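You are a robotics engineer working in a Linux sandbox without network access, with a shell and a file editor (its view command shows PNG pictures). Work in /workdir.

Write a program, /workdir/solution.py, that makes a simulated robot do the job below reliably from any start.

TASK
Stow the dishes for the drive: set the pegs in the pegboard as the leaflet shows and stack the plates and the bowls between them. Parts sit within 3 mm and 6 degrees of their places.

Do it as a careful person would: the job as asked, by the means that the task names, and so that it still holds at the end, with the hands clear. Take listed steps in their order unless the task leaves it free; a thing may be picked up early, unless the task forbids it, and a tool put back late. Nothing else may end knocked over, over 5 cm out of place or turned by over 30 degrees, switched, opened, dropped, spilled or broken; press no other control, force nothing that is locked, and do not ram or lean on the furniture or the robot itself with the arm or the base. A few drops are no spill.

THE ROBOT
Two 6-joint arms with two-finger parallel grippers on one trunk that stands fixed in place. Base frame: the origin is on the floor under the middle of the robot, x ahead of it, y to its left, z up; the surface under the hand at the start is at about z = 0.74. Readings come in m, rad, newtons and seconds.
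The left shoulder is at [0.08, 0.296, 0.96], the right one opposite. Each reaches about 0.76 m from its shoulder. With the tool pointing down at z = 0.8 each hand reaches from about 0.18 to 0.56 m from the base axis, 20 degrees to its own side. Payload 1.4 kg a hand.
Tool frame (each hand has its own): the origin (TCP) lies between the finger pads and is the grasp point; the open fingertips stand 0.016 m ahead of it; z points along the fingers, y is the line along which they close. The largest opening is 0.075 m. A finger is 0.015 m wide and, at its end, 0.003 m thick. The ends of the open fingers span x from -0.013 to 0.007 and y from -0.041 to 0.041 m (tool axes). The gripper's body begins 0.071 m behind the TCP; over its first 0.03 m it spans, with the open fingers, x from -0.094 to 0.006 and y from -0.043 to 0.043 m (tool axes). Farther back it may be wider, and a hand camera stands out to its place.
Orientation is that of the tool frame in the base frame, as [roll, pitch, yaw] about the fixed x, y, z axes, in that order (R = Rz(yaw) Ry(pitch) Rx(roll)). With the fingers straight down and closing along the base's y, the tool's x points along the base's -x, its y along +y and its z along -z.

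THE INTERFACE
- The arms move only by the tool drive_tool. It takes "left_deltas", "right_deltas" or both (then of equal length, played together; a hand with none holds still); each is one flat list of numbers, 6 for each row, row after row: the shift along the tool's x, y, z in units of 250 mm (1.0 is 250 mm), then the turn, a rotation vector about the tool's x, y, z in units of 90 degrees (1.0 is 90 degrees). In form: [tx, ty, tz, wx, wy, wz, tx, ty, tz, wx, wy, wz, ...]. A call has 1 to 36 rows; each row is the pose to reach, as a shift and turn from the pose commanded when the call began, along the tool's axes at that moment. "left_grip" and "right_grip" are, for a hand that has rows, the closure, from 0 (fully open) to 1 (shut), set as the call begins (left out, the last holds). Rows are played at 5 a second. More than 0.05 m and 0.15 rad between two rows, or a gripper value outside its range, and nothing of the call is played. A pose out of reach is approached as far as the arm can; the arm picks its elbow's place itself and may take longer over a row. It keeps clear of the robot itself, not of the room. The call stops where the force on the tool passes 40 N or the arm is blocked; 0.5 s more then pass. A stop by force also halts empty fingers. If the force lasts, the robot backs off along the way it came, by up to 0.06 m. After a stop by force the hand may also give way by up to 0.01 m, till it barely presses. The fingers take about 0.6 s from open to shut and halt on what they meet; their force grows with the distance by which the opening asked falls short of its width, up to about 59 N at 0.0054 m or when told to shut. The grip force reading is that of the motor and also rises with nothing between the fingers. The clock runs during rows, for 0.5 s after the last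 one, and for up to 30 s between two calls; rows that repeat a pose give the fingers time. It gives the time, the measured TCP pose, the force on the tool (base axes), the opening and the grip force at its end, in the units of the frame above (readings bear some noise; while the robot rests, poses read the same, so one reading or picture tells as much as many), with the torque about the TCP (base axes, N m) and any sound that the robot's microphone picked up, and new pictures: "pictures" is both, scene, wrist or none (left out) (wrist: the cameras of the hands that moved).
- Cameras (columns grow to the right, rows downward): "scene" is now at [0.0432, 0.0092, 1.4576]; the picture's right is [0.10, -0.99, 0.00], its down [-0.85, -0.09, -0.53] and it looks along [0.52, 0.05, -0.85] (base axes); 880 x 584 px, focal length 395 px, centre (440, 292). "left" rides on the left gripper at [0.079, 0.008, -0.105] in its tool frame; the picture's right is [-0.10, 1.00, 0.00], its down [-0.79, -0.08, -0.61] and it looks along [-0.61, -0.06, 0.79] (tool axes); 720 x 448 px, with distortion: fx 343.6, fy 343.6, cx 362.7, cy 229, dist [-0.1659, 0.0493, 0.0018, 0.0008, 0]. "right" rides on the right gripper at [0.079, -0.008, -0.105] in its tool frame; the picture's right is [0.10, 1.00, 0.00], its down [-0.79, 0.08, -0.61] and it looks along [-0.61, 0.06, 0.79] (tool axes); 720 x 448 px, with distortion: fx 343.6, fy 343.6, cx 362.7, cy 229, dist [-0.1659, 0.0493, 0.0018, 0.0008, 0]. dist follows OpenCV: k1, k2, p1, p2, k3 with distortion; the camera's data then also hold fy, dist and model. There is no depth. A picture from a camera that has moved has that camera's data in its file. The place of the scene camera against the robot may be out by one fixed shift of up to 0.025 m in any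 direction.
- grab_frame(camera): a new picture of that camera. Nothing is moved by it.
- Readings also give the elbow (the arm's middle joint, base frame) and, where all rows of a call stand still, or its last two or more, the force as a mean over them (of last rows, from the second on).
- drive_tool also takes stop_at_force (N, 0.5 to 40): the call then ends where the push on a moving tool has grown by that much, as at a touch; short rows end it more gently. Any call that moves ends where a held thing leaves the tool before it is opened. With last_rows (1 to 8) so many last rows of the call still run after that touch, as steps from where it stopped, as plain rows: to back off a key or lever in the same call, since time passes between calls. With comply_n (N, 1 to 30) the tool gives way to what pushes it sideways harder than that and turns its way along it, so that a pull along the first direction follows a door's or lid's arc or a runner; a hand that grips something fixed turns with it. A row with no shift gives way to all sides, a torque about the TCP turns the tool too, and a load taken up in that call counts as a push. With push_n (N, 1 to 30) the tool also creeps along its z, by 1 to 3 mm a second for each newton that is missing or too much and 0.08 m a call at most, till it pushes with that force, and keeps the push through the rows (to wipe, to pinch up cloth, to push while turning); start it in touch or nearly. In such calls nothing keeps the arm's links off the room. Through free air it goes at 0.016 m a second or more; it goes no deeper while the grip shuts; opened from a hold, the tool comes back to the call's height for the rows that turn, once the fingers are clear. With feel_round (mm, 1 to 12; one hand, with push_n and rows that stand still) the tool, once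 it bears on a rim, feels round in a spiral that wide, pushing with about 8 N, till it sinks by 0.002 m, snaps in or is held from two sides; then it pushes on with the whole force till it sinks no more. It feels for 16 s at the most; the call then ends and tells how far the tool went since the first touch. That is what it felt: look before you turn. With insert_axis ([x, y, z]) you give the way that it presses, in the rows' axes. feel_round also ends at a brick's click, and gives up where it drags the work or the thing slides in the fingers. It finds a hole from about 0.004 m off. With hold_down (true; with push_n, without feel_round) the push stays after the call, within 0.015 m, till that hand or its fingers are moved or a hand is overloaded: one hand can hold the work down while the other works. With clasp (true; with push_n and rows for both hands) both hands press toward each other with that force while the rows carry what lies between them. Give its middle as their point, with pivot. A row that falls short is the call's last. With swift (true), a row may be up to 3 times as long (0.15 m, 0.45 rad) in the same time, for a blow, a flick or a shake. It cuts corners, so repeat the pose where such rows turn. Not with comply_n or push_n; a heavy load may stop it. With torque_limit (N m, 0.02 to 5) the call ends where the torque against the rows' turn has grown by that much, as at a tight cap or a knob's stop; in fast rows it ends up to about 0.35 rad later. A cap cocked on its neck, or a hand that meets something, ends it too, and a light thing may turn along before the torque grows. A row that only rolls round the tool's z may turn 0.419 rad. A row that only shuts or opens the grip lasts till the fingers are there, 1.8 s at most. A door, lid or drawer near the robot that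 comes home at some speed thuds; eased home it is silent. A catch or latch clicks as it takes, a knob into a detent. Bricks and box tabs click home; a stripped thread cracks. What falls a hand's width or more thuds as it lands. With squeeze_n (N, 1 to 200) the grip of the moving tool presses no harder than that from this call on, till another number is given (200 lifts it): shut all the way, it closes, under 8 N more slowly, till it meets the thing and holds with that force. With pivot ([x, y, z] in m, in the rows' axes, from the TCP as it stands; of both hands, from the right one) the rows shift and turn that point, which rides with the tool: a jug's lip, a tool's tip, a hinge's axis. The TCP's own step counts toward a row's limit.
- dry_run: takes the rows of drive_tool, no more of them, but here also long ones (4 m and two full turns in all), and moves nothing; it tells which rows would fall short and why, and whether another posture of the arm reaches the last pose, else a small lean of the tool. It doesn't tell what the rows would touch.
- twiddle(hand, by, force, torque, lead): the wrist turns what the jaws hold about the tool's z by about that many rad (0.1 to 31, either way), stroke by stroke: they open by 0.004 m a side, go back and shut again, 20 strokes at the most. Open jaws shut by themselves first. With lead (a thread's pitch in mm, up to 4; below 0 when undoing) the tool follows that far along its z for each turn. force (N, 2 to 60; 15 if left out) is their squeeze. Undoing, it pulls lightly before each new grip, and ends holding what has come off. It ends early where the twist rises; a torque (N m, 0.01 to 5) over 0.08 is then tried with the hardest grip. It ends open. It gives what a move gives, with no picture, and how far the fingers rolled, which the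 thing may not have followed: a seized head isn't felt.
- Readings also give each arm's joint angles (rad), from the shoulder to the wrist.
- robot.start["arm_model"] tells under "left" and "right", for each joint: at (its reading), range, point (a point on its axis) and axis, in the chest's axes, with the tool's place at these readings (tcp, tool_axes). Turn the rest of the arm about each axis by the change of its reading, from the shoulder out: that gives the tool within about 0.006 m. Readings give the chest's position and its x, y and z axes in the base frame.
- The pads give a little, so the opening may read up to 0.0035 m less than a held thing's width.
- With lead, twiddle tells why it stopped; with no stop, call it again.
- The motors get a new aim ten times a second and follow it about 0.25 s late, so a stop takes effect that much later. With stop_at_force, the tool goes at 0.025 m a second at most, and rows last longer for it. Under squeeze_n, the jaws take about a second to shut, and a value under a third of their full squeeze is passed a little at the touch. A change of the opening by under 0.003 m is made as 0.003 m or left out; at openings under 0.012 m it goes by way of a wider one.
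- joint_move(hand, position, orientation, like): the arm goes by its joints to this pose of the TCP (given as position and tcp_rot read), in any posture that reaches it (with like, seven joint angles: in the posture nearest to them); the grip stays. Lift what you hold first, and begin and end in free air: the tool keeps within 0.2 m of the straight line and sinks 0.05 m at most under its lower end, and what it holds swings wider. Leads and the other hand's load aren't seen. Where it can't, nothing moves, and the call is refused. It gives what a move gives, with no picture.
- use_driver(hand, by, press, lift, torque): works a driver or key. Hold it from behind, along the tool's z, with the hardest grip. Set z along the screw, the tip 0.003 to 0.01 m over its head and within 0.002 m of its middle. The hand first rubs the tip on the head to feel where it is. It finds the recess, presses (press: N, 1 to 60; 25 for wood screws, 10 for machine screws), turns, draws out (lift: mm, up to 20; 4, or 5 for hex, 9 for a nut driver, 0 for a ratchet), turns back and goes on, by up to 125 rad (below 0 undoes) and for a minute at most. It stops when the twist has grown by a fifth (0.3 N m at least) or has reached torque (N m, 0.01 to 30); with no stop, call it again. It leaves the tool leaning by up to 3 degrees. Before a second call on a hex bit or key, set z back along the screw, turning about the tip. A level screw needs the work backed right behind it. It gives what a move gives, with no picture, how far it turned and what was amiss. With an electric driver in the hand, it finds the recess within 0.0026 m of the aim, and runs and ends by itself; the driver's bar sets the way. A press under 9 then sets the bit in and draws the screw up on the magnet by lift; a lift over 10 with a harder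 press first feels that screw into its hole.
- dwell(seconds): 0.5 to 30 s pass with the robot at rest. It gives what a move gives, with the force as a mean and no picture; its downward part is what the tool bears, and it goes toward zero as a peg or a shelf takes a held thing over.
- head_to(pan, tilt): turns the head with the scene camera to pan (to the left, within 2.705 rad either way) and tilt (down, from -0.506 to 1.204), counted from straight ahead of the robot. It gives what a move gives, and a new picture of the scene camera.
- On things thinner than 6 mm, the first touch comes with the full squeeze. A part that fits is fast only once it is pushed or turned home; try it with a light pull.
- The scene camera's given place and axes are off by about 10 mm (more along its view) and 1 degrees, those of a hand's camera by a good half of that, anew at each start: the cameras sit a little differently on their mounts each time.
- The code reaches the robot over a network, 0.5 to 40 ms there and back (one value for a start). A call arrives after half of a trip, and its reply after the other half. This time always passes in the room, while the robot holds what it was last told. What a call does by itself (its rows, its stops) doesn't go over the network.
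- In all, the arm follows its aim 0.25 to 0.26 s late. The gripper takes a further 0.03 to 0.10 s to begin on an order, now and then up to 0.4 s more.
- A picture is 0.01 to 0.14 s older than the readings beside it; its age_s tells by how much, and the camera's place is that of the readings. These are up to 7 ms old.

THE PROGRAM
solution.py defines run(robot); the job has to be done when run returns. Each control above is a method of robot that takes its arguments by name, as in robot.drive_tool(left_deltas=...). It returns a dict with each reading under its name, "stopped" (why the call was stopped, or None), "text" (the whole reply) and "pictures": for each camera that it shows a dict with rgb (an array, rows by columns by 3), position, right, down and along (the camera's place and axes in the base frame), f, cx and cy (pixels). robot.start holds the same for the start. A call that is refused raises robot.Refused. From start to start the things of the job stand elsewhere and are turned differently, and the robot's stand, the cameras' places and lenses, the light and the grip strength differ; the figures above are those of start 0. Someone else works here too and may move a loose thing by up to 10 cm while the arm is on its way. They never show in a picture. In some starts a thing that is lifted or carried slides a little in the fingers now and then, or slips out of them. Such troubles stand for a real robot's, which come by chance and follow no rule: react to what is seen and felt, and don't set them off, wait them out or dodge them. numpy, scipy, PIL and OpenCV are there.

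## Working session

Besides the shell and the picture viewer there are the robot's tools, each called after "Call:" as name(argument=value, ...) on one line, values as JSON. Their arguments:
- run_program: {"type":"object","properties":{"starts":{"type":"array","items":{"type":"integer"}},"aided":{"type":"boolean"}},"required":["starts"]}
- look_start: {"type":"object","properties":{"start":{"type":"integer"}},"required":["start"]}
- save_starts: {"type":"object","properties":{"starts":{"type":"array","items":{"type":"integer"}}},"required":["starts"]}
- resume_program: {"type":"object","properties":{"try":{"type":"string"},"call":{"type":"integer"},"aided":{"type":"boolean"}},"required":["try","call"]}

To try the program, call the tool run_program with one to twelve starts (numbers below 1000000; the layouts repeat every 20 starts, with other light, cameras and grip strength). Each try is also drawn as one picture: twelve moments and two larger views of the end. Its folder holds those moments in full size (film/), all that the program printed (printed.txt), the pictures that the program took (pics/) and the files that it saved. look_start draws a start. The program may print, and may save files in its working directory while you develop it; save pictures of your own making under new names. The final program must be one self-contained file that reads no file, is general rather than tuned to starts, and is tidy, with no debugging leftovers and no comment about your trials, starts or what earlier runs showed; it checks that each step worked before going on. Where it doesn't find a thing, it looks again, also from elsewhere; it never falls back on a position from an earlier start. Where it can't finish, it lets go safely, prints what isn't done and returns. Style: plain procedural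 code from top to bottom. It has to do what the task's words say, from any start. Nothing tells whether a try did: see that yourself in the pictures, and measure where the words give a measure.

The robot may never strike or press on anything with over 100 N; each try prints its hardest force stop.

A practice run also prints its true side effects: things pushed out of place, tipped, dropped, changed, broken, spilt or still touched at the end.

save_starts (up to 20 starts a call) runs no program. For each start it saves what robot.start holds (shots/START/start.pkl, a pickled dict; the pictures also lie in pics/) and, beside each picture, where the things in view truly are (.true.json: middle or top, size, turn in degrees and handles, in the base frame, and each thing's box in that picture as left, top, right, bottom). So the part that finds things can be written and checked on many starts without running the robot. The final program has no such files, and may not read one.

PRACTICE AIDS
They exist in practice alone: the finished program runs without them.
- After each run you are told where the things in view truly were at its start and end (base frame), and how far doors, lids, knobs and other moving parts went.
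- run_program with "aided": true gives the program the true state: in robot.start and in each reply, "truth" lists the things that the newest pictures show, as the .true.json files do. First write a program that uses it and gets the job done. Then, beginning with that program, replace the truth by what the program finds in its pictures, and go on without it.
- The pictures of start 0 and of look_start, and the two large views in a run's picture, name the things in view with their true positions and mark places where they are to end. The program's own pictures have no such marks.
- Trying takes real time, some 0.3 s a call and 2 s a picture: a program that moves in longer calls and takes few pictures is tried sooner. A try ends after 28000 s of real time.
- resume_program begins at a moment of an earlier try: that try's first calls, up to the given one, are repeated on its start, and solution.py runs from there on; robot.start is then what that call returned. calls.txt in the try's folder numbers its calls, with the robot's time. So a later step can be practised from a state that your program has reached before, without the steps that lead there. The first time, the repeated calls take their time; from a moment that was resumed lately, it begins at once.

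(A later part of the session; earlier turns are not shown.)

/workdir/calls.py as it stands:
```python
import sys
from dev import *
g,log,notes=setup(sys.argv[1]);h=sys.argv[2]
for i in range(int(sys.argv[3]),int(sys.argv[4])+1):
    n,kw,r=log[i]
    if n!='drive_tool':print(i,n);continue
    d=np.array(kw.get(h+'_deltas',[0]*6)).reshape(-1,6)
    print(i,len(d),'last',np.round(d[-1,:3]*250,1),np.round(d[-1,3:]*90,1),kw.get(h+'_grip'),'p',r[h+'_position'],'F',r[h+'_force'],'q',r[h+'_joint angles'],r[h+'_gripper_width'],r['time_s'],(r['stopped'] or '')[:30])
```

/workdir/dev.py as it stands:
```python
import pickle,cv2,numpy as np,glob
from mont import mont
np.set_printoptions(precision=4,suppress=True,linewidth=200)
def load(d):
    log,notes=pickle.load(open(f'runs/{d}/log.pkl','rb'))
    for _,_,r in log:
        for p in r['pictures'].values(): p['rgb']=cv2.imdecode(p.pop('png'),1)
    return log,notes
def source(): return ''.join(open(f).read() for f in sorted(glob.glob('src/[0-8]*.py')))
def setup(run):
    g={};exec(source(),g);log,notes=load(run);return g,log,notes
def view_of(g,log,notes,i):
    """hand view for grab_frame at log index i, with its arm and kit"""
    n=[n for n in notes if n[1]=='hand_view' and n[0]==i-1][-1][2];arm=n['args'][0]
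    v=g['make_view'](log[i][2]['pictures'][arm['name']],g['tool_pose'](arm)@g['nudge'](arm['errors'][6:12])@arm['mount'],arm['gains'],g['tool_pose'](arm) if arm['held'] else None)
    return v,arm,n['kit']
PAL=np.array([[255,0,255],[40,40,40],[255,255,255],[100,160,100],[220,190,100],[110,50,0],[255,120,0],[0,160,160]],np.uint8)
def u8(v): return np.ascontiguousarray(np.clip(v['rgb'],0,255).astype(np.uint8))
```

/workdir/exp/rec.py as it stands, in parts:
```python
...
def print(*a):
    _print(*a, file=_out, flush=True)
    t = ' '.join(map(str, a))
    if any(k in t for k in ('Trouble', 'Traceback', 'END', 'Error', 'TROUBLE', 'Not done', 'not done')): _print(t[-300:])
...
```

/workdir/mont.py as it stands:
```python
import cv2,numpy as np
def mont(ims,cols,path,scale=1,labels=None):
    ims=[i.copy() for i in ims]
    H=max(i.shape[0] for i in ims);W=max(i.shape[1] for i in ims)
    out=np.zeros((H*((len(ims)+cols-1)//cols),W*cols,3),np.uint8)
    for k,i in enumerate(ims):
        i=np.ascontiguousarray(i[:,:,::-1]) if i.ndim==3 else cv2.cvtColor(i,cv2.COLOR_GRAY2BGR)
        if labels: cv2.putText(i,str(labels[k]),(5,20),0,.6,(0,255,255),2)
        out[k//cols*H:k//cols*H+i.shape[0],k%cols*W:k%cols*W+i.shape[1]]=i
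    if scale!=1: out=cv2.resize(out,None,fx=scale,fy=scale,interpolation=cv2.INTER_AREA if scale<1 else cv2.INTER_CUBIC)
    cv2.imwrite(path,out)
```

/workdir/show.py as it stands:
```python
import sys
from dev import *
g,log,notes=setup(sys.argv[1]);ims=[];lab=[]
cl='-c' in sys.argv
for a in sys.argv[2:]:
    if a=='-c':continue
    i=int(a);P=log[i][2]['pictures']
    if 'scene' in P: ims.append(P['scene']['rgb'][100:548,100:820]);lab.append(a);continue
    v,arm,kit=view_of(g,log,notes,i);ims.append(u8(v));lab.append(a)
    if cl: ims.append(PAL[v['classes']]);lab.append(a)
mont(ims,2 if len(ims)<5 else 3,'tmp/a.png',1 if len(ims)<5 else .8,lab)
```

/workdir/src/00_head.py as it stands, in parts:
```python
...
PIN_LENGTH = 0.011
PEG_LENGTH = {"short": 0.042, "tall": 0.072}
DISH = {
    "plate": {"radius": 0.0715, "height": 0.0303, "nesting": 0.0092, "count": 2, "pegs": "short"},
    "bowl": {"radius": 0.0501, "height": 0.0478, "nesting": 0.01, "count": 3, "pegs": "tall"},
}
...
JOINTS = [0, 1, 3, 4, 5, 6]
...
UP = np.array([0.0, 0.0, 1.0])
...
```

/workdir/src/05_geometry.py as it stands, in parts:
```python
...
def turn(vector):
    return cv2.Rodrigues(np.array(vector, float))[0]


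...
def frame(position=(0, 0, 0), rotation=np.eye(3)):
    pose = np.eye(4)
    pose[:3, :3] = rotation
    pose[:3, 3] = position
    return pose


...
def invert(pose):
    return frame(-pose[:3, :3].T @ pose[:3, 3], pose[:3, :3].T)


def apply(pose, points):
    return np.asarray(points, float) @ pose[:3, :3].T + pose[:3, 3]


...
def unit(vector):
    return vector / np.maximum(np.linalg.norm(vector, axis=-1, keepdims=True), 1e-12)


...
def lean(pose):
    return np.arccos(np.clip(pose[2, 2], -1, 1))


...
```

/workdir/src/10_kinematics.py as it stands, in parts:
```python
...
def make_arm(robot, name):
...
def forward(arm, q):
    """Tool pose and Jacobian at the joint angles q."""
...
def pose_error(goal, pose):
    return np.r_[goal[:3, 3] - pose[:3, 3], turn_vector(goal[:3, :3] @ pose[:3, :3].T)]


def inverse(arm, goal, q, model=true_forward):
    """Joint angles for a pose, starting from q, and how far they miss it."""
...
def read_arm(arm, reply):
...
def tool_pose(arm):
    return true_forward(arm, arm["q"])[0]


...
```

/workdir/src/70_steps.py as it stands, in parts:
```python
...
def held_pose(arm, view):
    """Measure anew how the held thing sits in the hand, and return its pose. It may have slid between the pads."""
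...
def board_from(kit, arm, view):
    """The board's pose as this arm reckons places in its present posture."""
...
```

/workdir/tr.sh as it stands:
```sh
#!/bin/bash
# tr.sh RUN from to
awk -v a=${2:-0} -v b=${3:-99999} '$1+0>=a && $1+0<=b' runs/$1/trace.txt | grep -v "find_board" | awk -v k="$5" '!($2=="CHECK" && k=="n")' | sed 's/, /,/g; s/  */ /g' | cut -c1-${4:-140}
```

```bash
cd /workdir && cat > holdtruth.py <<'E'
# estimated held-peg pose against the truth, in the board's frame
import sys
from dev import *
g,log,notes=setup(sys.argv[1]);globals().update(g)
for a in sys.argv[2:]:
    i=int(a);v,arm,kit=view_of(g,log,notes,i);kind=arm['held']['kind']
    tk=invert(arm['held']['taken'])
    P=held_pose(arm,v);B=board_from(kit,arm,v);E=invert(B)@P
    T=log[i][2]['truth'];b=[t for t in T if 'pegboard' in t['name']][0]
    TB=frame(np.r_[b['centre'][:2],0.754],turn(np.radians(b['yaw']+90)*UP))
    mid=apply(E,[0,0,(PEG_LENGTH[kind]-PIN_LENGTH)/2])
    c=[(np.linalg.norm(apply(invert(TB),t['centre'])-mid),apply(invert(TB),t['centre']),t) for t in T if t['name']==kind+' peg']
    d,p,t=min(c,key=lambda x:x[0])
    print(i,'est-true',((mid-p)*1000).round(1),'axis',np.degrees(E[:2,2]).round(1),'true tilt',t['tilt'],'vs taken',(pose_error(tk@arm['held']['hold'],np.eye(4))*[1000,1000,1000,57,57,57]).round(1),'ray',unit(apply(invert(B),P[:3,3])-apply(invert(B),v['pose'][:3,3])).round(2))
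E
python3 holdtruth.py 019_start5 35 39 45 66 90 109 125 149 159 ; python3 holdtruth.py 019_start11 70 76 85 92 172; ./tr.sh 019_start5 24 36 150; python3 show.py 019_start5 28 35 66 149
```

```text
35 est-true [ 3.6  0.2 -0.5] axis [-8.2 -1.2] true tilt 1 vs taken [ 6.2 -0.2  0.3 -0.  -7.  -0. ] ray [ 0.97  0.12 -0.22]
39 est-true [ 2.8  0.4 -0.7] axis [-2.2 -0.3] true tilt 5 vs taken [-5.1 -0.2  6.4  0.  -0.7 -0. ] ray [ 0.94  0.11 -0.33]
45 est-true [ 3.1 -0.  -0.5] axis [-2.2  0.1] true tilt 5 vs taken [-5.2 -0.2  6.4  0.  -0.6 -0. ] ray [ 0.94  0.1  -0.33]
66 est-true [2.1 0.4 0.1] axis [-0.2  0.1] true tilt 7 vs taken [-6.1 -0.1 -0.6  0.1 -0.   0. ] ray [ 0.93  0.1  -0.35]
90 est-true [2.9 0.1 0.1] axis [ 0.3 -0. ] true tilt 7 vs taken [-6.3 -0.1 -0.5  0.1 -0.   0. ] ray [ 0.93  0.1  -0.36]
109 est-true [ 2.5  0.7 -0. ] axis [ 0.6 -0.3] true tilt 8 vs taken [-6.1 -0.1 -0.6  0.1 -0.   0. ] ray [ 0.92  0.11 -0.36]
125 est-true [ 2.   0.2 -0.1] axis [ 0.8 -0.3] true tilt 8 vs taken [-6.2 -0.1 -0.5  0.1 -0.   0. ] ray [ 0.92  0.11 -0.37]
149 est-true [ 2.2  0.6 -0.2] axis [ 1.  -0.5] true tilt 8 vs taken [-6.1 -0.1 -0.5  0.1 -0.1  0. ] ray [ 0.92  0.11 -0.37]
159 est-true [ 2.6  0.2 -0.2] axis [ 2.1 -0.4] true tilt 9 vs taken [-6.2 -0.1 -0.5  0.1  0.1  0. ] ray [ 0.92  0.11 -0.38]
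70 est-true [ 2.7 -1.2 -0.6] axis [-1.2  0.7] true tilt 1 vs taken [ 3.5  0.2 -0.7 -0.1 -0.1  0. ] ray [ 0.81 -0.47 -0.35]
76 est-true [ 2.2 -1.6 -1.4] axis [-0.2 -0.2] true tilt 1 vs taken [-6.5  0.2  3.6 -0.  -0.1  0. ] ray [ 0.8  -0.46 -0.38]
85 est-true [ 2.1 -1.5 -0.6] axis [ 0.6 -0.6] true tilt 2 vs taken [-6.8  0.1  3.7 -0.  -0.1  0. ] ray [ 0.8  -0.46 -0.39]
92 est-true [ 2.  -1.7 -0.7] axis [ 0.4 -0.4] true tilt 2 vs taken [-6.7  0.1  3.7 -0.  -0.1  0. ] ray [ 0.8  -0.46 -0.39]
172 est-true [ 1.8 -0.8 -1.1] axis [0.  0.6] true tilt 2 vs taken [-7.7 -0.   4.1 -0.   0.2  0. ] ray [ 0.8  -0.47 -0.37]
25 refit_arm (5,1.6)
25 refit_arm (5,1.4)
25 calibrate ('left',[17.1,-5.1,0.2,-1.2,15.6,-32.5,5.2,-2.8,-6.1,-0.5,-6.1,2.5,-0.3,0.4,-2.1,11.1,20.7,0.2],array([0.9852,1.0281,1.0737]))
25 transfer ======== short t=47 real=78
25 plan ('left',3.3,[460.9,194.2,756.1],[709.5,315.9,754.0],-50.0)
28 find_upright [[-1.3,-0.4,-1.4],[-1.2,-0.4,-1.5]]
29 settle ([0.4,0.2],-0.6)
29 settle ([0.4,0.2],-0.6)
31 set_fingers (18.6,54.5)
35 track_board ([0.1,-2.7,-0.2],[0.1,0.1,-0.1])
35 sight ('thing',[10.7,4.5,18.1],'axis',[-8.2,-1.2],'hold',[14.9,-0.2,32.0],0.39)
36 settle ([-0.0,-2.7],-16.0)
```

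View /workdir/tmp/a.png

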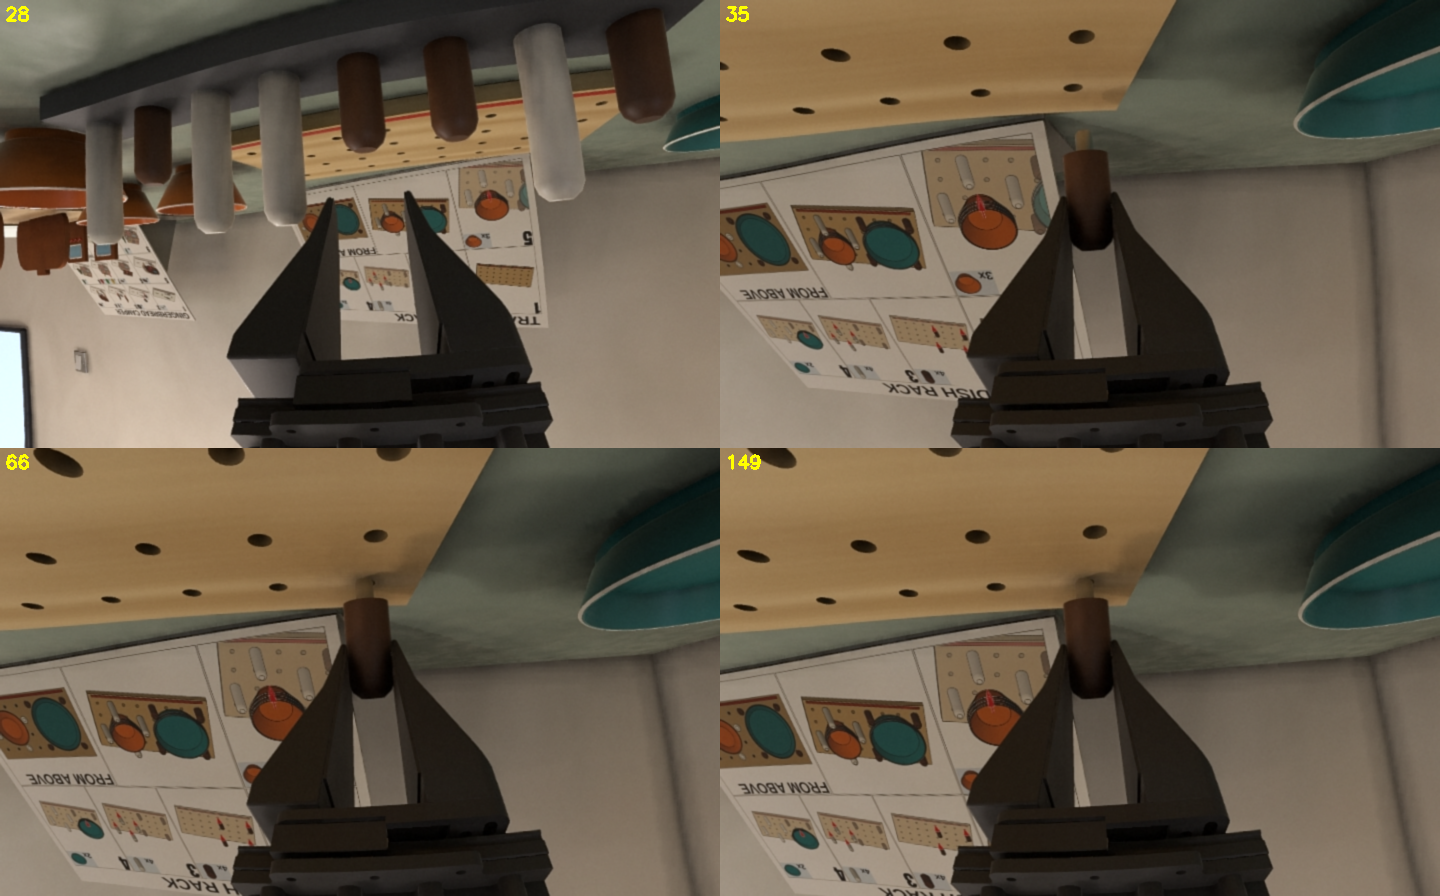

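```bash
cd /workdir && cat > slides2.py <<'E'
# true pose of held things in the tool frame against the hold at the take
import sys
from dev import *
g={};exec(source(),g);globals().update(g)
for run in sorted(sum([glob.glob('runs/'+a+'_start*') for a in sys.argv[1:]],[])):
    log,notes=pickle.load(open(f'{run}/log.pkl','rb'));out=[];cur=None
    for i,tag,k in notes:
        if tag=='take': cur=None
        if tag!='hand_view' or not k['args'][0]['held']: continue
        arm=k['args'][0];h=arm['held'];kind=h['kind'];T=log[i+1][2]['truth']
        b=[t for t in T if 'pegboard' in t['name']]
        if not b: continue
        b=b[0];TB=frame(np.r_[b['centre'][:2],0.754],turn(np.radians(b['yaw']+90)*UP))
        if cur is None: cur={'taken':h['taken'],'n':0,'kind':kind,'v':[]};out.append(cur)
        cur['n']+=1
        if cur['n']<3: continue
        E=invert(arm['board'])@tool_pose(arm)@cur['taken']
        mid=apply(E,[0,0,(PEG_LENGTH[kind]-PIN_LENGTH)/2 if kind in PEG_LENGTH else -DISH[kind]['height']/2])
        c=[(np.linalg.norm(apply(invert(TB),t['centre'])-mid),apply(invert(TB),t['centre']),t) for t in T if kind in t['name']]
        if not c: continue
        d,p,t=min(c,key=lambda x:x[0])
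        cur['v'].append((d*1000,t['tilt']-np.degrees(lean(E))))
    print(run[5:],' '.join('%s%.0f/%.0f'%(c['kind'][0],*c['v'][0]) for c in out if c['v']))
E
python3 slides2.py 018 019
```

```text
018_start0 s2/0 s5/0 s0/0 s1/0 t1/-1 t1/0 t2/0 t1/0 t2/-0 p2/0 p2/1 b1/0 b2/1 b3/1
018_start1 s4/0 s2/1 s4/-1 s1/0 t1/0 t2/0 t2/0 t2/0 p2/1 p1/-0 b3/0 b2/0 b2/0
018_start13 s1/-0 s1/0 s2/-0 s2/0 t2/-0 t3/-1 t3/1 t3/0 p3/1 p2/1 b3/1 b2/2 b2/1
018_start16 s3/0 s1/4 s1/0 s2/0 t4/0 t1/0 t2/-0 t3/1 p2/1 p4/1 b1/0 b2/0 b2/-0
018_start19 s2/-0 s2/-0 s4/0 s3/0 t2/-0 t3/0 t1/0 t1/-1 p3/0 p1/-0 b1/-1 b1/0 b3/1
018_start2 s3/0 s2/-0 s1/0 s5/0 t2/0 t2/-0 t1/0 t3/-0 p3/0 p8/-1 b2/1 b1/0 b1/1
018_start3 s2/-1 s2/0 s2/3 s2/0 t1/0 t2/0 t2/-0 t2/1 p5/-0 p4/1 b2/-0 b2/1 b1/1
018_start5 
019_start11 s1/0 s1/1 s2/-0 s1/-0 t3/0 t2/-1 t2/0 t1/0 p2/-0 p6/-1 b3/-1 b1/-1 b1/-1
019_start12 s1/-0 s1/1 s1/0 s3/-0 t2/1 t1/-0 t1/-0
019_start14 s2/1 s3/-0 s2/1 s1/0 t2/0 t2/0 t3/0 t3/0 p4/0 p3/0 b2/0 b2/-0 b3/1
019_start15 s3/1 s5/-0 s2/0 s2/-0 t3/0 t3/0 t2/0 t1/0 p2/-0 p2/-1 b1/-1 b2/1 b2/-1
019_start17 s2/0 s2/0 s2/-0 s3/0 t2/0 t0/1 t2/-0 p6/0 p3/-0 b1/1 b1/1 b4/-0
019_start18 
019_start4 s2/-0 s1/0 s3/0 s0/0 t1/-1 t3/0 t1/-1 t3/-0 p3/-0 p2/-1 b1/0 b2/-0 b3/1
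019_start5 s1/-0 s1/-0 s2/-0 s1/-0 t4/0 t2/0 t2/0 t1/0 p2/-1 p9/-1 p5/1 b4/-0
019_start6 s1/-1 s2/-0 s1/0 s2/-0 t2/0 t1/-1 t2/-0 t2/0 p4/0 p2/0 b2/-1 b2/-1 b3/-2
019_start7 s1/1 s2/0 s1/0 s1/0 t2/0 t1/-1 t3/0 t1/1 p5/-1 p2/0 b1/-0 b2/-0 b2/0
019_start8 s2/0 s2/0 s2/1 s2/-0 t1/0 t2/-0 t2/-0 t1/0 p3/-1 p2/-0 b4/0 b0/0 b2/0
019_start9 s2/0
```

```bash
cd /workdir && ./tr.sh 019_start5 1165 1208 150 | grep -v "find_upright [0-9]"; ./tr.sh 019_start5 1334 1360 150;  python3 show.py 019_start5 1168 1201 1206 1337; python3 - <<'E'
import pickle
log,notes=pickle.load(open('/workdir/runs/019_start5/log.pkl','rb'))
for i in (1168,1201,1206,1208,1337):
    print(i,[(t['name'][-5:],t['centre'],t['tilt']) for t in log[i][2]['truth'] if 'camping' in t['name'] or 'board' in t['name']])
E
python3 calls.py 019_start5 left 1335 1341 | cut -c1-200
```

```text
1165 CHECK [-0.1,0.2,0.1] [0.0,-0.1] 0.78
1165 transfer ======== plate t=1259 real=2274
1165 plan ('left',1.9,[489.9,497.0,770.8],[642.8,263.5,784.3],-9.0)
1168 find_upright [[1.2,3.1,-2.1]]
1169 settle ([-0.2,-0.9],-0.9)
1169 settle ([-0.2,-0.9],-0.9)
1171 set_fingers (1.5,54.0)
1177 track_board ([3.4,-0.4,1.0],[0.1,0.0,-0.2])
1177 sight ('thing',[-0.8,4.9,-2.3],'axis',[-0.1,-0.1],'hold',[2.1,-63.6,36.8],0.79)
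1177 settle ([4.1,-1.4],2.3)
1181 settle ([0.9,-1.5],-1.9)
1182 track_board ([-0.6,1.2,-0.2],[0.0,0.0,-0.0])
1182 sight ('thing',[0.5,0.0,2.0],'axis',[-0.4,1.1],'hold',[2.1,-63.6,36.8],0.79)
1183 track_board ([0.0,0.0,-0.0],[0.0,0.0,-0.0])
1183 sight ('thing',[0.5,-0.1,17.8],'axis',[-0.6,1.5],'hold',[2.1,-63.6,36.8],0.78)
1183 settle ([4.4,-0.2],-17.8)
1187 settle ([-1.4,-0.4],-0.0)
1187 settle ([-1.4,-0.4],-0.0)
1191 settle ([-1.1,-0.1],-0.7)
1192 track_board ([0.5,-0.4,0.2],[0.0,0.0,0.0])
1192 sight ('thing',[1.0,-0.6,0.3],'axis',[-0.4,1.0],'hold',[2.0,-63.6,37.1],0.79)
1193 track_board ([-0.2,0.2,0.1],[-0.0,-0.0,-0.0])
1193 sight ('thing',[1.1,0.6,16.0],'axis',[-1.5,-0.1],'hold',[1.9,-63.6,37.1],0.79)
1193 settle ([3.5,-0.2],-14.6)
1195 settle ([0.5,-0.2],-1.3)
1195 settle ([0.6,-0.2],-2.8)
1197 settle ([-0.0,-0.6],-3.4)
1198 track_board ([-0.4,0.2,-1.1],[0.0,-0.0,-0.1])
1198 sight ('thing',[0.9,0.7,4.4],'axis',[-0.8,0.0],'hold',[1.9,-63.5,37.0],0.79)
1198 settle ([0.2,-0.5],-2.9)
1200 settle ([0.3,-0.1],0.2)
1200 settle ([0.3,-0.1],-1.3)
1200 settle ([0.3,-0.1],-1.3)
1201 track_board ([-0.0,-0.5,-0.6],[0.0,0.1,0.1])
1201 sight ('thing',[-0.0,0.8,1.9],'axis',[-0.6,0.2],'hold',[1.8,-63.5,37.1],0.76)
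1202 lower (751.6,'off',1.5,[645.6,264.4,753.0])
1202 let_go [645.5,264.4,783.3]
1204 set_fingers (33.4,0.1)
1206 track_board ([0.5,1.3,0.4],[0.0,0.0,0.0])
1206 CHECK [4.0,-1.8,0.1] [-0.2,0.0] 0.93
1206 recover 
1208 survey [('p',[694.8,490.0]),('p',[659.7,266.2]),('b',[440.5,-129.4]),('b',[590.0,-209.5]),('b',[605.0,-63.9])]
1208 transfer ======== plate t=1312 real=2352
1208 plan ('left',2.6,[659.7,266.2,770.8],[642.8,263.5,784.3],-18.0)
1334 track_board ([-0.2,-3.1,0.8],[0.1,-0.0,-0.1])
1334 CHECK [-0.7,-0.9,1.1] [-0.6,0.0] 0.82
1334 transfer ======== bowl t=1456 real=2607
1334 plan ('left',4.0,[605.0,-63.9,787.9],[623.6,104.6,811.8],-26.9)
1337 find_upright [[-4.6,-5.5,3.5]]
1338 settle ([-14.6,-0.5],2.1)
1342 settle ([-23.8,16.7],-63.2)
1344 set_fingers (0.0,41.3)
1168 [('board', [0.626, 0.168, 0.747], 0), ('plate', [0.479, 0.48, 0.755], 0), ('plate', [0.684, 0.474, 0.755], 0), (' bowl', [0.433, -0.146, 0.764], 0), (' bowl', [0.583, -0.226, 0.764], 0), (' bowl', [0.598, -0.08, 0.764], 0)]
1201 [('board', [0.626, 0.168, 0.747], 0), ('plate', [0.636, 0.248, 0.772], 1), ('plate', [0.684, 0.474, 0.755], 0), (' bowl', [0.433, -0.146, 0.764], 0), (' bowl', [0.583, -0.226, 0.764], 0), (' bowl', [0.598, -0.08, 0.764], 0)]
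1206 [('board', [0.626, 0.168, 0.747], 0), ('plate', [0.639, 0.245, 0.769], 0), ('plate', [0.684, 0.474, 0.755], 0), (' bowl', [0.433, -0.146, 0.764], 0), (' bowl', [0.583, -0.226, 0.764], 0), (' bowl', [0.598, -0.08, 0.764], 0)]
1208 [('board', [0.626, 0.168, 0.747], 0), ('plate', [0.639, 0.245, 0.769], 0), ('plate', [0.684, 0.474, 0.755], 0), (' bowl', [0.433, -0.146, 0.764], 0), (' bowl', [0.583, -0.226, 0.764], 0), (' bowl', [0.598, -0.08, 0.764], 0)]
1337 [('board', [0.626, 0.168, 0.747], 0), ('plate', [0.636, 0.247, 0.769], 0), ('plate', [0.636, 0.247, 0.778], 0), (' bowl', [0.616, 0.088, 0.778], 0), (' bowl', [0.583, -0.226, 0.764], 0), (' bowl', [0.598, -0.08, 0.764], 0)]
1335 27 last [ 174.2 -101.6   26.7] [ 30.5   0.1 131.4] 0.5466666666666666 p [0.5556, -0.0641, 0.849] F [-12.0, 9.5, 0.6] q [0.654, 0.997, 0.0, 0.99, 0.513, 1.44, -0.925] 0.0338 1462.3 
1336 6 last [-9.7  7.4  3.4] [-4.  -3.2  1.3] None p [0.5617, -0.0731, 0.843] F [6.9, -4.8, 1.4] q [0.661, 0.995, 0.0, 1.049, 0.389, 1.442, -0.93] 0.0338 1464.0 
1337 grab_frame
1338 12 last [ 34.9 -45.5  48.8] [ 3.3  2.5 -2.3] None p [0.5564, -0.076, 0.7933] F [1.3, -0.2, 3.9] q [0.67, 1.079, 0.0, 1.08, 0.302, 1.442, -0.927] 0.0338 1466.9 
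1339 6 last [-28.3  16.4 -26.4] [ 1.2 -3.1  1.2] None p [0.5478, -0.0796, 0.7978] F [-6.8, 5.1, -0.7] q [0.668, 1.073, 0.0, 1.049, 0.372, 1.389, -0.929] 0.0338 1468.7 
1340 4 last [-15.4  20.2 -11.6] [-3.  -1.7  0.8] None p [0.5571, -0.0866, 0.8139] F [-0.5, 0.8, -2.6] q [0.668, 1.072, 0.0, 1.007, 0.374, 1.391, -0.929] 0.0338 1470.0 
1341 4 last [-18.2  20.7 -12.5] [-2.8 -2.   0.6] None p [0.5662, -0.0935, 0.8323] F [4.1, -2.4, -3.7] q [0.668, 1.07, 0.0, 0.962, 0.379, 1.391, -0.929] 0.0338 1471.5 
```

View /workdir/tmp/a.png

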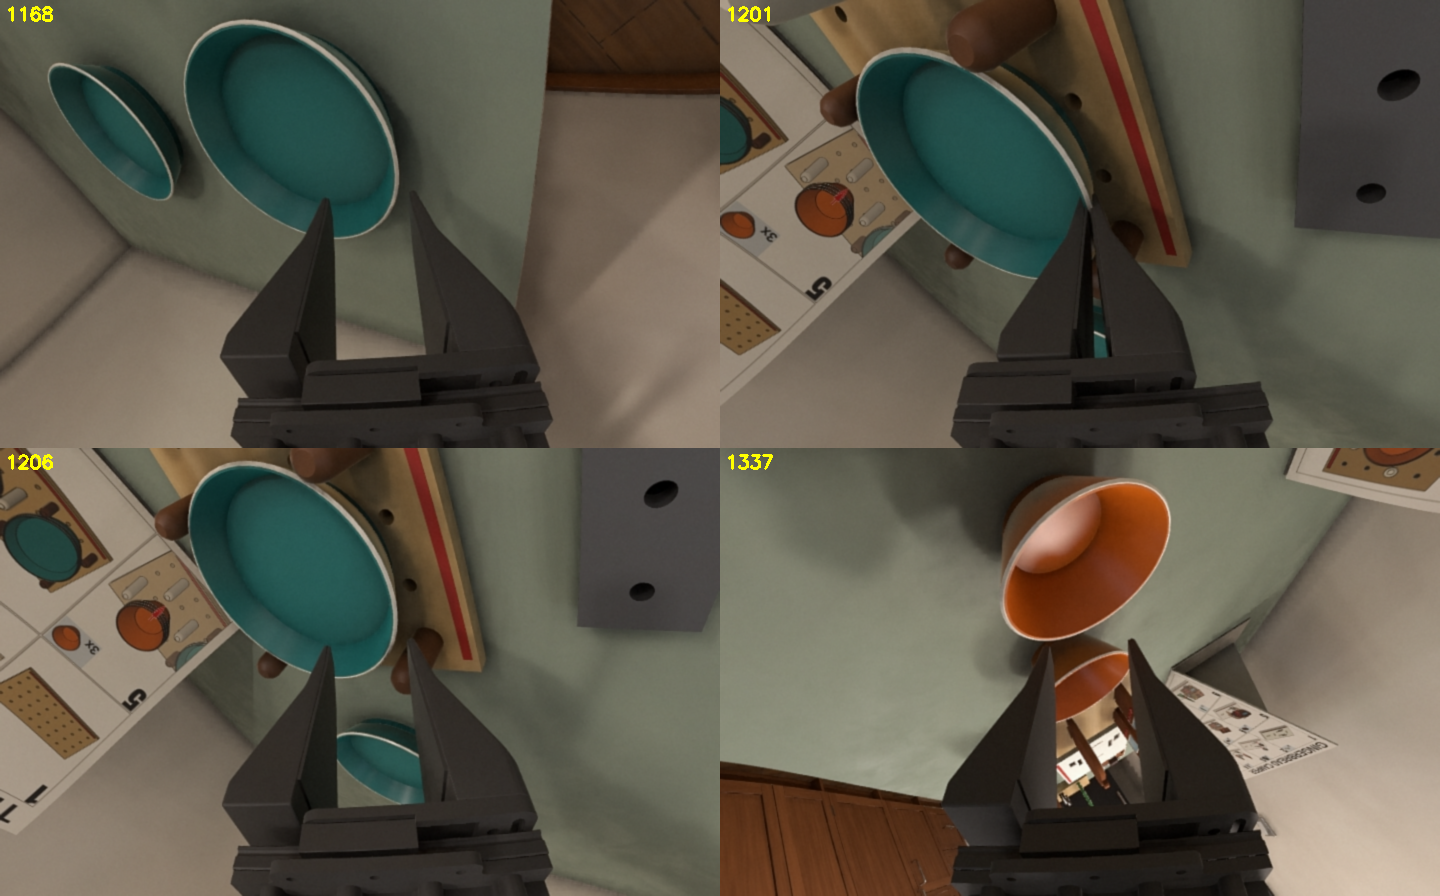

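```bash
cd /workdir && cat > kin.py <<'E'
import sys
from dev import *
from scipy.optimize import least_squares
g={};exec(source(),g);globals().update(g)
for run in sys.argv[1:]:
    log,notes=load(run)
    class R: start=log[0][2]
    for h in ('left','right'):
        arm=make_arm(R,h);Q=[];P=[]
        for n,kw,r in log:
            if n=='drive_tool' and h+'_deltas' in kw:
                ro,pi,ya=r[h+'_tcp_rot'];P.append(frame(r[h+'_position'],turn(ya*UP)@turn([0,pi,0])@turn([ro,0,0])));Q.append(np.array(r[h+'_joint angles'])[JOINTS])
        E=np.array([pose_error(p,forward(arm,q)[0]) for p,q in zip(P,Q)])
        print(run,h,len(E),'mean',(E.mean(0)*1000).round(1),'sd',(E.std(0)*1000).round(1),'max',(np.abs(E).max(0)*1000).round(1))
E
python3 kin.py 019_start5 019_start11 019_start14; python3 calls.py 019_start5 left 1198 1205 | cut -c1-200; grep -h "'hold'" runs/019_start*/trace.txt | grep -o "'hold', \[[-0-9.]*, -\?6[0-9.]*, [-0-9.]*\]" | awk 'NR%9==0' | tr '\n' ' ' | sed "s/'hold', //g"
```

```text
019_start5 left 998 mean [ 0.2  0.   0.2  0.1 -0.   0. ] sd [0.3 0.4 0.4 0.8 1.2 1.2] max [1.1 1.  1.3 2.6 4.  3.9]
019_start5 right 7 mean [ 0.4 -0.1  0.1 -0.2 -0.7 -0.2] sd [0.1 0.3 0.3 1.  0.8 0.5] max [0.6 0.7 0.6 1.8 1.5 0.9]
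019_start11 left 229 mean [-0.   0.1  0.1  0.1 -0.1  0.2] sd [0.3 0.3 0.4 0.9 1.2 1. ] max [0.9 1.  1.  2.7 3.1 4.1]
019_start11 right 206 mean [ 0.1 -0.1  0.1  0.1 -0.  -0.3] sd [0.3 0.3 0.4 0.9 1.1 0.9] max [0.8 0.8 1.1 3.1 3.4 2.6]
019_start14 left 283 mean [-0.2  0.1  0.  -0.1 -0.1 -0.1] sd [0.3 0.3 0.3 0.9 1.1 1. ] max [0.9 0.9 1.1 2.8 3.3 3. ]
019_start14 right 62 mean [-0.2  0.   0.   0.1 -0.   0.2] sd [0.2 0.3 0.3 0.9 1.  0.9] max [0.6 0.6 0.7 1.8 2.6 2.9]
1198 grab_frame
1199 3 last [ 3.6 10.   4.7] [-1.9  0.7 -0.1] None p [0.5708, 0.2754, 0.7933] F [-4.2, -0.7, 1.7] q [-0.051, 0.754, 0.0, 1.658, 0.229, 1.517, 1.192] 0.0015 1301.0 
1200 3 last [1.  3.  2.8] [-0.5  0.2 -0. ] None p [0.57, 0.2754, 0.791] F [-4.2, -0.9, 1.9] q [-0.051, 0.759, 0.0, 1.658, 0.229, 1.517, 1.192] 0.0015 1302.1 
1201 grab_frame
1202 3 last [0.9 2.5 2.4] [-0.4  0.1 -0. ] None p [0.5694, 0.2754, 0.7888] F [-5.3, -0.6, 1.9] q [-0.051, 0.764, 0.0, 1.658, 0.229, 1.517, 1.192] 0.0015 1303.3 
1203 2 last [-1.7 -5.2 -5. ] [ 0.8 -0.3  0. ] None p [0.5695, 0.2754, 0.7891] F [-6.6, 0.5, 1.0] q [-0.051, 0.763, 0.0, 1.656, 0.229, 1.515, 1.192] 0.0015 1304.2 
1204 4 last [-0.2 -0.4 -0.1] [ 0.1 -0.   0. ] 0.5466666666666666 p [0.5696, 0.2754, 0.7892] F [-5.7, -1.5, 1.5] q [-0.051, 0.763, 0.0, 1.656, 0.229, 1.515, 1.192] 0.0334 1305.5 
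1205 9 last [ -7.8 -25.9 -52.7] [ 2.4 -1.   0.1] None p [0.5682, 0.2761, 0.8289] F [2.2, 0.5, -4.7] q [-0.052, 0.661, 0.0, 1.672, 0.283, 1.513, 1.192] 0.0334 1307.9 
[4.8, 63.0, 42.9] [2.8, -64.4, 37.4] [2.6, -63.8, 34.2] [2.2, 63.6, 34.2] [4.6, -63.9, 42.9] [1.2, -64.9, 35.2] [2.0, 63.6, 35.3] [7.2, -64.2, 29.6] [6.0, -64.1, 34.3] [0.7, 63.5, 35.0] [6.7, 63.6, 36.8] [8.0, 63.6, 36.6] [2.5, 63.6, 37.8] 
```

```bash
cd /workdir && cat > kin2.py <<'E'
import sys
from dev import *
g={};exec(source(),g);globals().update(g)
def series(run,h):
    log,notes=pickle.load(open(f'runs/{run}/log.pkl','rb'))
    class R: start=log[0][2]
    arm=make_arm(R,h);out=[]
    def rp(r):
        ro,pi,ya=r[h+'_tcp_rot'];return frame(r[h+'_position'],turn(ya*UP)@turn([0,pi,0])@turn([ro,0,0]))
    C=rp(log[0][2]);q0=arm['q'];a0=q0
    for i,(n,kw,r) in enumerate(log):
        if n=='drive_tool' and h+'_deltas' in kw:
            d=np.array(kw[h+'_deltas']).reshape(-1,6)
            C0=C;C=C@frame(d[-1,:3]*.25,turn(d[-1,3:]*np.pi/2))
            read_arm(arm,r);q=arm['q']
            if r['stopped']: C=rp(r)
            a,miss=inverse(arm,C,q,forward)
            Cp=C0@frame(d[max(len(d)-6,0),:3]*.25,turn(d[max(len(d)-6,0),3:]*np.pi/2)) if len(d)>6 else C0
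            ap=inverse(arm,Cp,q,forward)[0]
            out.append((i,q,a,q-q0,a-ap,len(d),r[h+'_gripper_width'],miss));q0=q
    return arm,out
if __name__=='__main__':
    arm,S=series(sys.argv[1],sys.argv[2])
    for i,q,a,dq,da,n,w,miss in S:
        if int(sys.argv[3])<=i<=int(sys.argv[4]) and n>=int(sys.argv[5]): print(i,n,'q',q.round(2),'aim-q',((a-q)*1000).round().astype(int),'dq',(dq*1000).round().astype(int),round(miss*1000,1))
E
python3 kin2.py 019_start14 left 0 420 9 | head -70; python3 kin2.py 019_start5 left 1325 1345 0
```

```text
1 10 q [-0.67 -0.29  1.99  1.45  1.58 -0.02] aim-q [ 0 -9 15  9  1 -3] dq [-1096  -386   377     9    24  -448] 0.0
16 16 q [ 0.28  0.35  1.52  0.91  1.56 -0.  ] aim-q [  1  11 -15 -15  -2   6] dq [ 945  645 -464 -540  -26   18] 0.0
18 14 q [0.27 0.54 1.4  0.85 1.64 0.84] aim-q [  2  19 -20  -8   9  13] dq [  -6  188 -120  -52   86  845] 0.0
20 13 q [0.3  0.34 1.81 0.48 1.64 0.15] aim-q [  5 -30  14 -15 -10 -13] dq [  26 -207  404 -370    3 -697] 0.0
22 14 q [ 0.31  0.65  1.28  0.92  1.6  -0.74] aim-q [  8  22 -17  10  11 -11] dq [   7  316 -524  432  -46 -883] 0.0
24 14 q [ 0.06  0.62  1.38  0.82  1.22 -0.26] aim-q [ -5 -33  13  -9 -16   8] dq [-247  -32   98  -95 -380  480] 0.0
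26 9 q [ 0.44  0.01  2.27  0.26  1.39 -0.23] aim-q [  9 -22  11 -14  13  14] dq [ 379 -614  895 -565  174   29] 0.0
29 10 q [ 0.46  0.29  2.44 -0.19  1.4  -0.21] aim-q [  5  13  15 -15  10   7] dq [  13  152   62 -210    8   11] 0.0
35 17 q [0.09 0.83 1.2  0.47 1.62 0.11] aim-q [  1  25 -14  12  18  14] dq [ -368   617 -1225   570   213   324] 0.0
53 10 q [0.09 0.89 1.26 0.39 1.63 0.11] aim-q [  3 -43  -6   4  -1   3] dq [  1 -56 -44 113   1   0] 0.0
55 15 q [ 0.02 -0.17  2.59  0.09  1.21 -0.44] aim-q [ 2 -9  5 14 -9 -5] dq [  -73 -1057  1336  -308  -419  -550] 0.0
58 10 q [ 0.02  0.14  2.71 -0.33  1.21 -0.43] aim-q [ -8   9  11  -7 -13 -14] dq [  -1  194   88 -288   -1   -2] 0.0
64 18 q [0.28 0.84 1.21 0.37 1.54 0.02] aim-q [  5  27 -29  16  14  10] dq [  250   799 -1467   580   311   448] 0.0
104 10 q [0.28 0.9  1.24 0.29 1.54 0.  ] aim-q [  2 -44  -7   8   2  -4] dq [ -2 -59 -53 105  -2  -1] 0.0
106 14 q [ 0.4   0.25  2.06  0.56  1.49 -0.32] aim-q [ 11 -29  14  16  13  -6] dq [ 118 -649  820  274  -50 -324] 0.0
109 10 q [ 0.41  0.39  2.16  0.33  1.49 -0.31] aim-q [  2  20  10 -11  12  -8] dq [   0  101   77 -180    0  -17] 0.0
113 15 q [0.1  0.63 1.44 0.75 1.6  0.11] aim-q [ -6  22 -21  13  12  11] dq [-306  286 -682  334  109  430] 0.0
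123 10 q [0.1  0.71 1.47 0.69 1.62 0.11] aim-q [ -1 -35 -17  12   5   2] dq [ -1 -58 -55 115   0  -1] 0.0
125 15 q [0.73 0.46 1.79 0.43 1.57 0.  ] aim-q [  2 -26  15 -20  -6 -12] dq [ 634 -244  321 -260  -51 -111] 0.0
128 10 q [0.74 0.58 1.87 0.23 1.57 0.02] aim-q [  3  27   9 -15  15   9] dq [   5   82   50 -133    5   10] 0.0
132 15 q [0.35 0.55 1.54 0.56 1.61 0.08] aim-q [ -3  27 -28  18   6  11] dq [-382    2 -308  263   34   62] 0.0
133 9 q [0.36 0.66 1.64 0.35 1.59 0.07] aim-q [  4  22  10 -13 -11 -11] dq [   5  111  106 -216  -15   -8] 0.0
150 10 q [0.35 0.65 1.59 0.45 1.59 0.07] aim-q [  2 -32 -21  13  -2  -3] dq [ -1 -70 -46 110   0  -1] 0.0
152 10 q [ 0.58  0.06  2.44 -0.18  1.56  0.02] aim-q [  7 -22  18 -22 -10 -11] dq [ 230 -584  847 -627  -31  -52] 0.0
155 10 q [ 0.6   0.23  2.53 -0.41  1.57  0.04] aim-q [  8  13  17 -23  18  12] dq [  11  158   71 -214    7    8] 0.0
161 17 q [0.43 0.85 1.15 0.33 1.66 0.12] aim-q [ -3  23 -20  14  14  15] dq [ -166   702 -1360   653    88    82] 0.0
173 10 q [0.43 0.89 1.22 0.23 1.66 0.13] aim-q [  1 -38 -17  12   6   3] dq [  0 -69 -35  94   1   0] 0.0
175 13 q [ 0.8   0.35  2.06 -0.09  1.6   0.06] aim-q [  5 -30  13 -14 -11  -9] dq [ 364 -542  843 -312  -56  -66] 0.0
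178 10 q [ 0.8   0.47  2.14 -0.28  1.6   0.07] aim-q [  8  17  15 -14  13  -9] dq [   7   98   68 -166    8   -2] 0.0
183 11 q [0.57 0.88 1.26 0.16 1.64 0.11] aim-q [  0  28 -25  17  12  12] dq [-230  468 -853  363   48   42] 0.0
197 10 q [0.57 0.88 1.22 0.21 1.63 0.1 ] aim-q [  4 -38 -16  13   1  -3] dq [  0 -69 -49  90   1   0] 0.0
199 11 q [0.68 0.34 1.9  0.44 1.61 0.1 ] aim-q [  7 -33  16  18  -8 -11] dq [ 104 -535  685  226  -15   -2] 0.0
202 10 q [0.68 0.43 1.99 0.26 1.62 0.11] aim-q [  6  18  18 -21  13   5] dq [   6   84   62 -150    5    2] 0.0
207 9 q [0.41 0.81 1.26 0.6  1.69 0.27] aim-q [ -2  32 -26  10  12  14] dq [-264  417 -709  275   74  164] 0.0
221 10 q [0.42 0.84 1.16 0.69 1.69 0.28] aim-q [  2 -40 -13  12   3   5] dq [  0 -38 -80 107   1   0] 0.0
223 12 q [ 0.26  0.01  2.29  0.41  1.43 -0.29] aim-q [  2 -15   8   4  -6  -5] dq [-160 -827 1125 -280 -254 -561] 0.0
226 10 q [ 0.26  0.16  2.39  0.16  1.44 -0.29] aim-q [ -1   9  14 -11  14  -1] dq [  -3  115   89 -196    4   -8] 0.0
233 12 q [0.58 0.82 1.27 0.59 1.62 0.13] aim-q [  2  29 -23  11  14  11] dq [  320   718 -1084   327   182   415] 0.0
245 10 q [0.57 0.82 1.2  0.67 1.61 0.12] aim-q [  0 -33 -24  13   1  -5] dq [ -1 -46 -64 102   0  -1] 0.0
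247 18 q [-0.43  0.73  1.36  0.64  1.31  0.68] aim-q [ -2 -49  36 -25 -17  12] dq [-998  -96  164  -26 -300  559] 0.0
256 14 q [-0.07  0.68  1.49  0.58  1.26  0.51] aim-q [  4 -50  20 -24 -25  -5] dq [ 347 -154   -1  158  -41 -164] 0.0
285 10 q [-0.09  0.71  1.55  0.5   1.23  0.5 ] aim-q [ -4 -36  -6   7 -11  -3] dq [-15 -86  -5  87 -25 -19] 0.0
287 13 q [-0.73  0.16  2.36  0.18  1.36  0.84] aim-q [ -9 -18  19 -20   9  11] dq [-637 -549  810 -318  132  335] 0.0
290 9 q [-0.75  0.38  2.41 -0.1   1.36  0.81] aim-q [ -3  10  14 -14 -10  -5] dq [ -20  143   17 -175   -3  -20] 0.0
297 13 q [-0.67 -0.29  1.98  1.43  1.59  0.04] aim-q [ 10  -5 -19  10  13  -8] dq [  72 -596 -398 1425  234 -773] 0.0
299 12 q [-0.72  0.11  2.29  0.3   1.38  0.84] aim-q [ 12  15  13 -19 -12  20] dq [  -47   400   306 -1133  -206   800] 0.0
302 9 q [-0.71  0.38  2.4  -0.09  1.38  0.84] aim-q [  1  18  10 -10 -13 -12] dq [  -4  141   22 -159    0   -7] 0.0
307 18 q [-0.05  0.68  1.48  0.61  1.29  0.52] aim-q [ -5  16 -17   6 -33 -12] dq [ 654  366 -904  596  -96 -322] 0.0
334 9 q [-0.09  0.71  1.5   0.54  1.18  0.52] aim-q [ -7 -40  -9   9 -14  -9] dq [-15 -80  -8  81 -15 -22] 0.0
336 25 q [ 1.15  0.82  1.21  0.73  1.9  -0.47] aim-q [  2 -40  20 -19  20  -7] dq [1234  110 -295  193  722 -988] 0.0
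344 19 q [ 0.59  0.58  1.47  0.56  1.6  -1.12] aim-q [  0 -43  15 -20 -12 -13] dq [-558 -300  180  -54 -310 -672] 0.0
354 9 q [ 0.6   0.7   1.54  0.4   1.6  -1.13] aim-q [  4  20  -6 -22   8   6] dq [  1  40   0 -24   1   1] 0.0
363 9 q [ 0.6   0.75  1.54  0.35  1.62 -1.13] aim-q [ 12  29  13 -18  10   5] dq [  2  44   0 -45  15   0] 0.0
382 9 q [ 0.6   0.67  1.54  0.44  1.61 -1.13] aim-q [  6 -35 -13   5   6   8] dq [ -1 -91   4  73   0  -2] 0.0
384 25 q [-0.66 -0.29  2.    1.42  1.58  0.05] aim-q [-17 -13  17  13 -13   3] dq [-1258  -963   454   981   -34  1174] 0.0
1326 3 q [0.25 0.84 1.42 0.35 1.57 1.05] aim-q [-3 11 -9 26 50  8] dq [ 0  0 -5 11 13  4] 0.0
1327 3 q [0.25 0.84 1.42 0.34 1.57 1.05] aim-q [-3 11 -9 -9 42  6] dq [ 0  0  0 -2  0  0] 0.0
1328 3 q [0.25 0.84 1.42 0.34 1.57 1.05] aim-q [ -3  11  -8 -15  41   6] dq [0 0 0 0 0 0] 0.0
1329 3 q [0.25 0.84 1.42 0.34 1.57 1.05] aim-q [ -3  11  -9 -21  41   6] dq [0 0 0 0 0 0] 0.0
1331 2 q [0.25 0.84 1.42 0.34 1.57 1.05] aim-q [-3 10 -9  5 41  7] dq [0 0 0 0 0 0] 0.0
1332 4 q [0.25 0.84 1.42 0.34 1.6  1.05] aim-q [-3 10 -8  5 11  7] dq [ 0  0 -1  0 30  0] 0.0
1333 9 q [0.26 0.75 1.43 0.42 1.61 1.05] aim-q [  3 -38 -17  15   9   9] dq [  5 -90  12  77   5   1] 0.0
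1335 27 q [ 0.65  1.    0.99  0.51  1.44 -0.92] aim-q [  6  24 -19  15 -18 -14] dq [  398   248  -441    92  -170 -1974] 0.0
1336 6 q [ 0.66  1.    1.05  0.39  1.44 -0.93] aim-q [  6  -9  15 -14 -20 -13] dq [   6   -1   60 -123    2   -5] 0.0
1338 12 q [ 0.67  1.08  1.08  0.3   1.44 -0.93] aim-q [  7  32  11  -3 -14  19] dq [  9  83  30 -88   0   4] 0.0
1339 6 q [ 0.67  1.07  1.05  0.37  1.39 -0.93] aim-q [  7 -12 -24  24 -17   3] dq [ -1  -5 -31  70 -52  -3] 0.0
1340 4 q [ 0.67  1.07  1.01  0.37  1.39 -0.93] aim-q [  6 -31 -10  10 -10   0] dq [  0  -1 -42   2   1   1] 0.0
1341 4 q [ 0.67  1.07  0.96  0.38  1.39 -0.93] aim-q [  6 -47  -5   4  -9   0] dq [  0  -3 -46   5   0   0] 0.0
1342 4 q [ 0.67  1.05  0.93  0.37  1.39 -0.93] aim-q [  6 -38 -23 -10  -9   1] dq [  0 -24 -27  -6   0  -1] 0.0
1343 2 q [ 0.67  1.05  0.91  0.37  1.39 -0.93] aim-q [  6 -23 -26   4  -9   0] dq [  0   0 -25  -2   0   0] 0.0
1344 4 q [ 0.67  1.05  0.89  0.37  1.39 -0.93] aim-q [  6 -23 -31   4  -9   0] dq [  0   0 -21   0   0   0] 0.0
```

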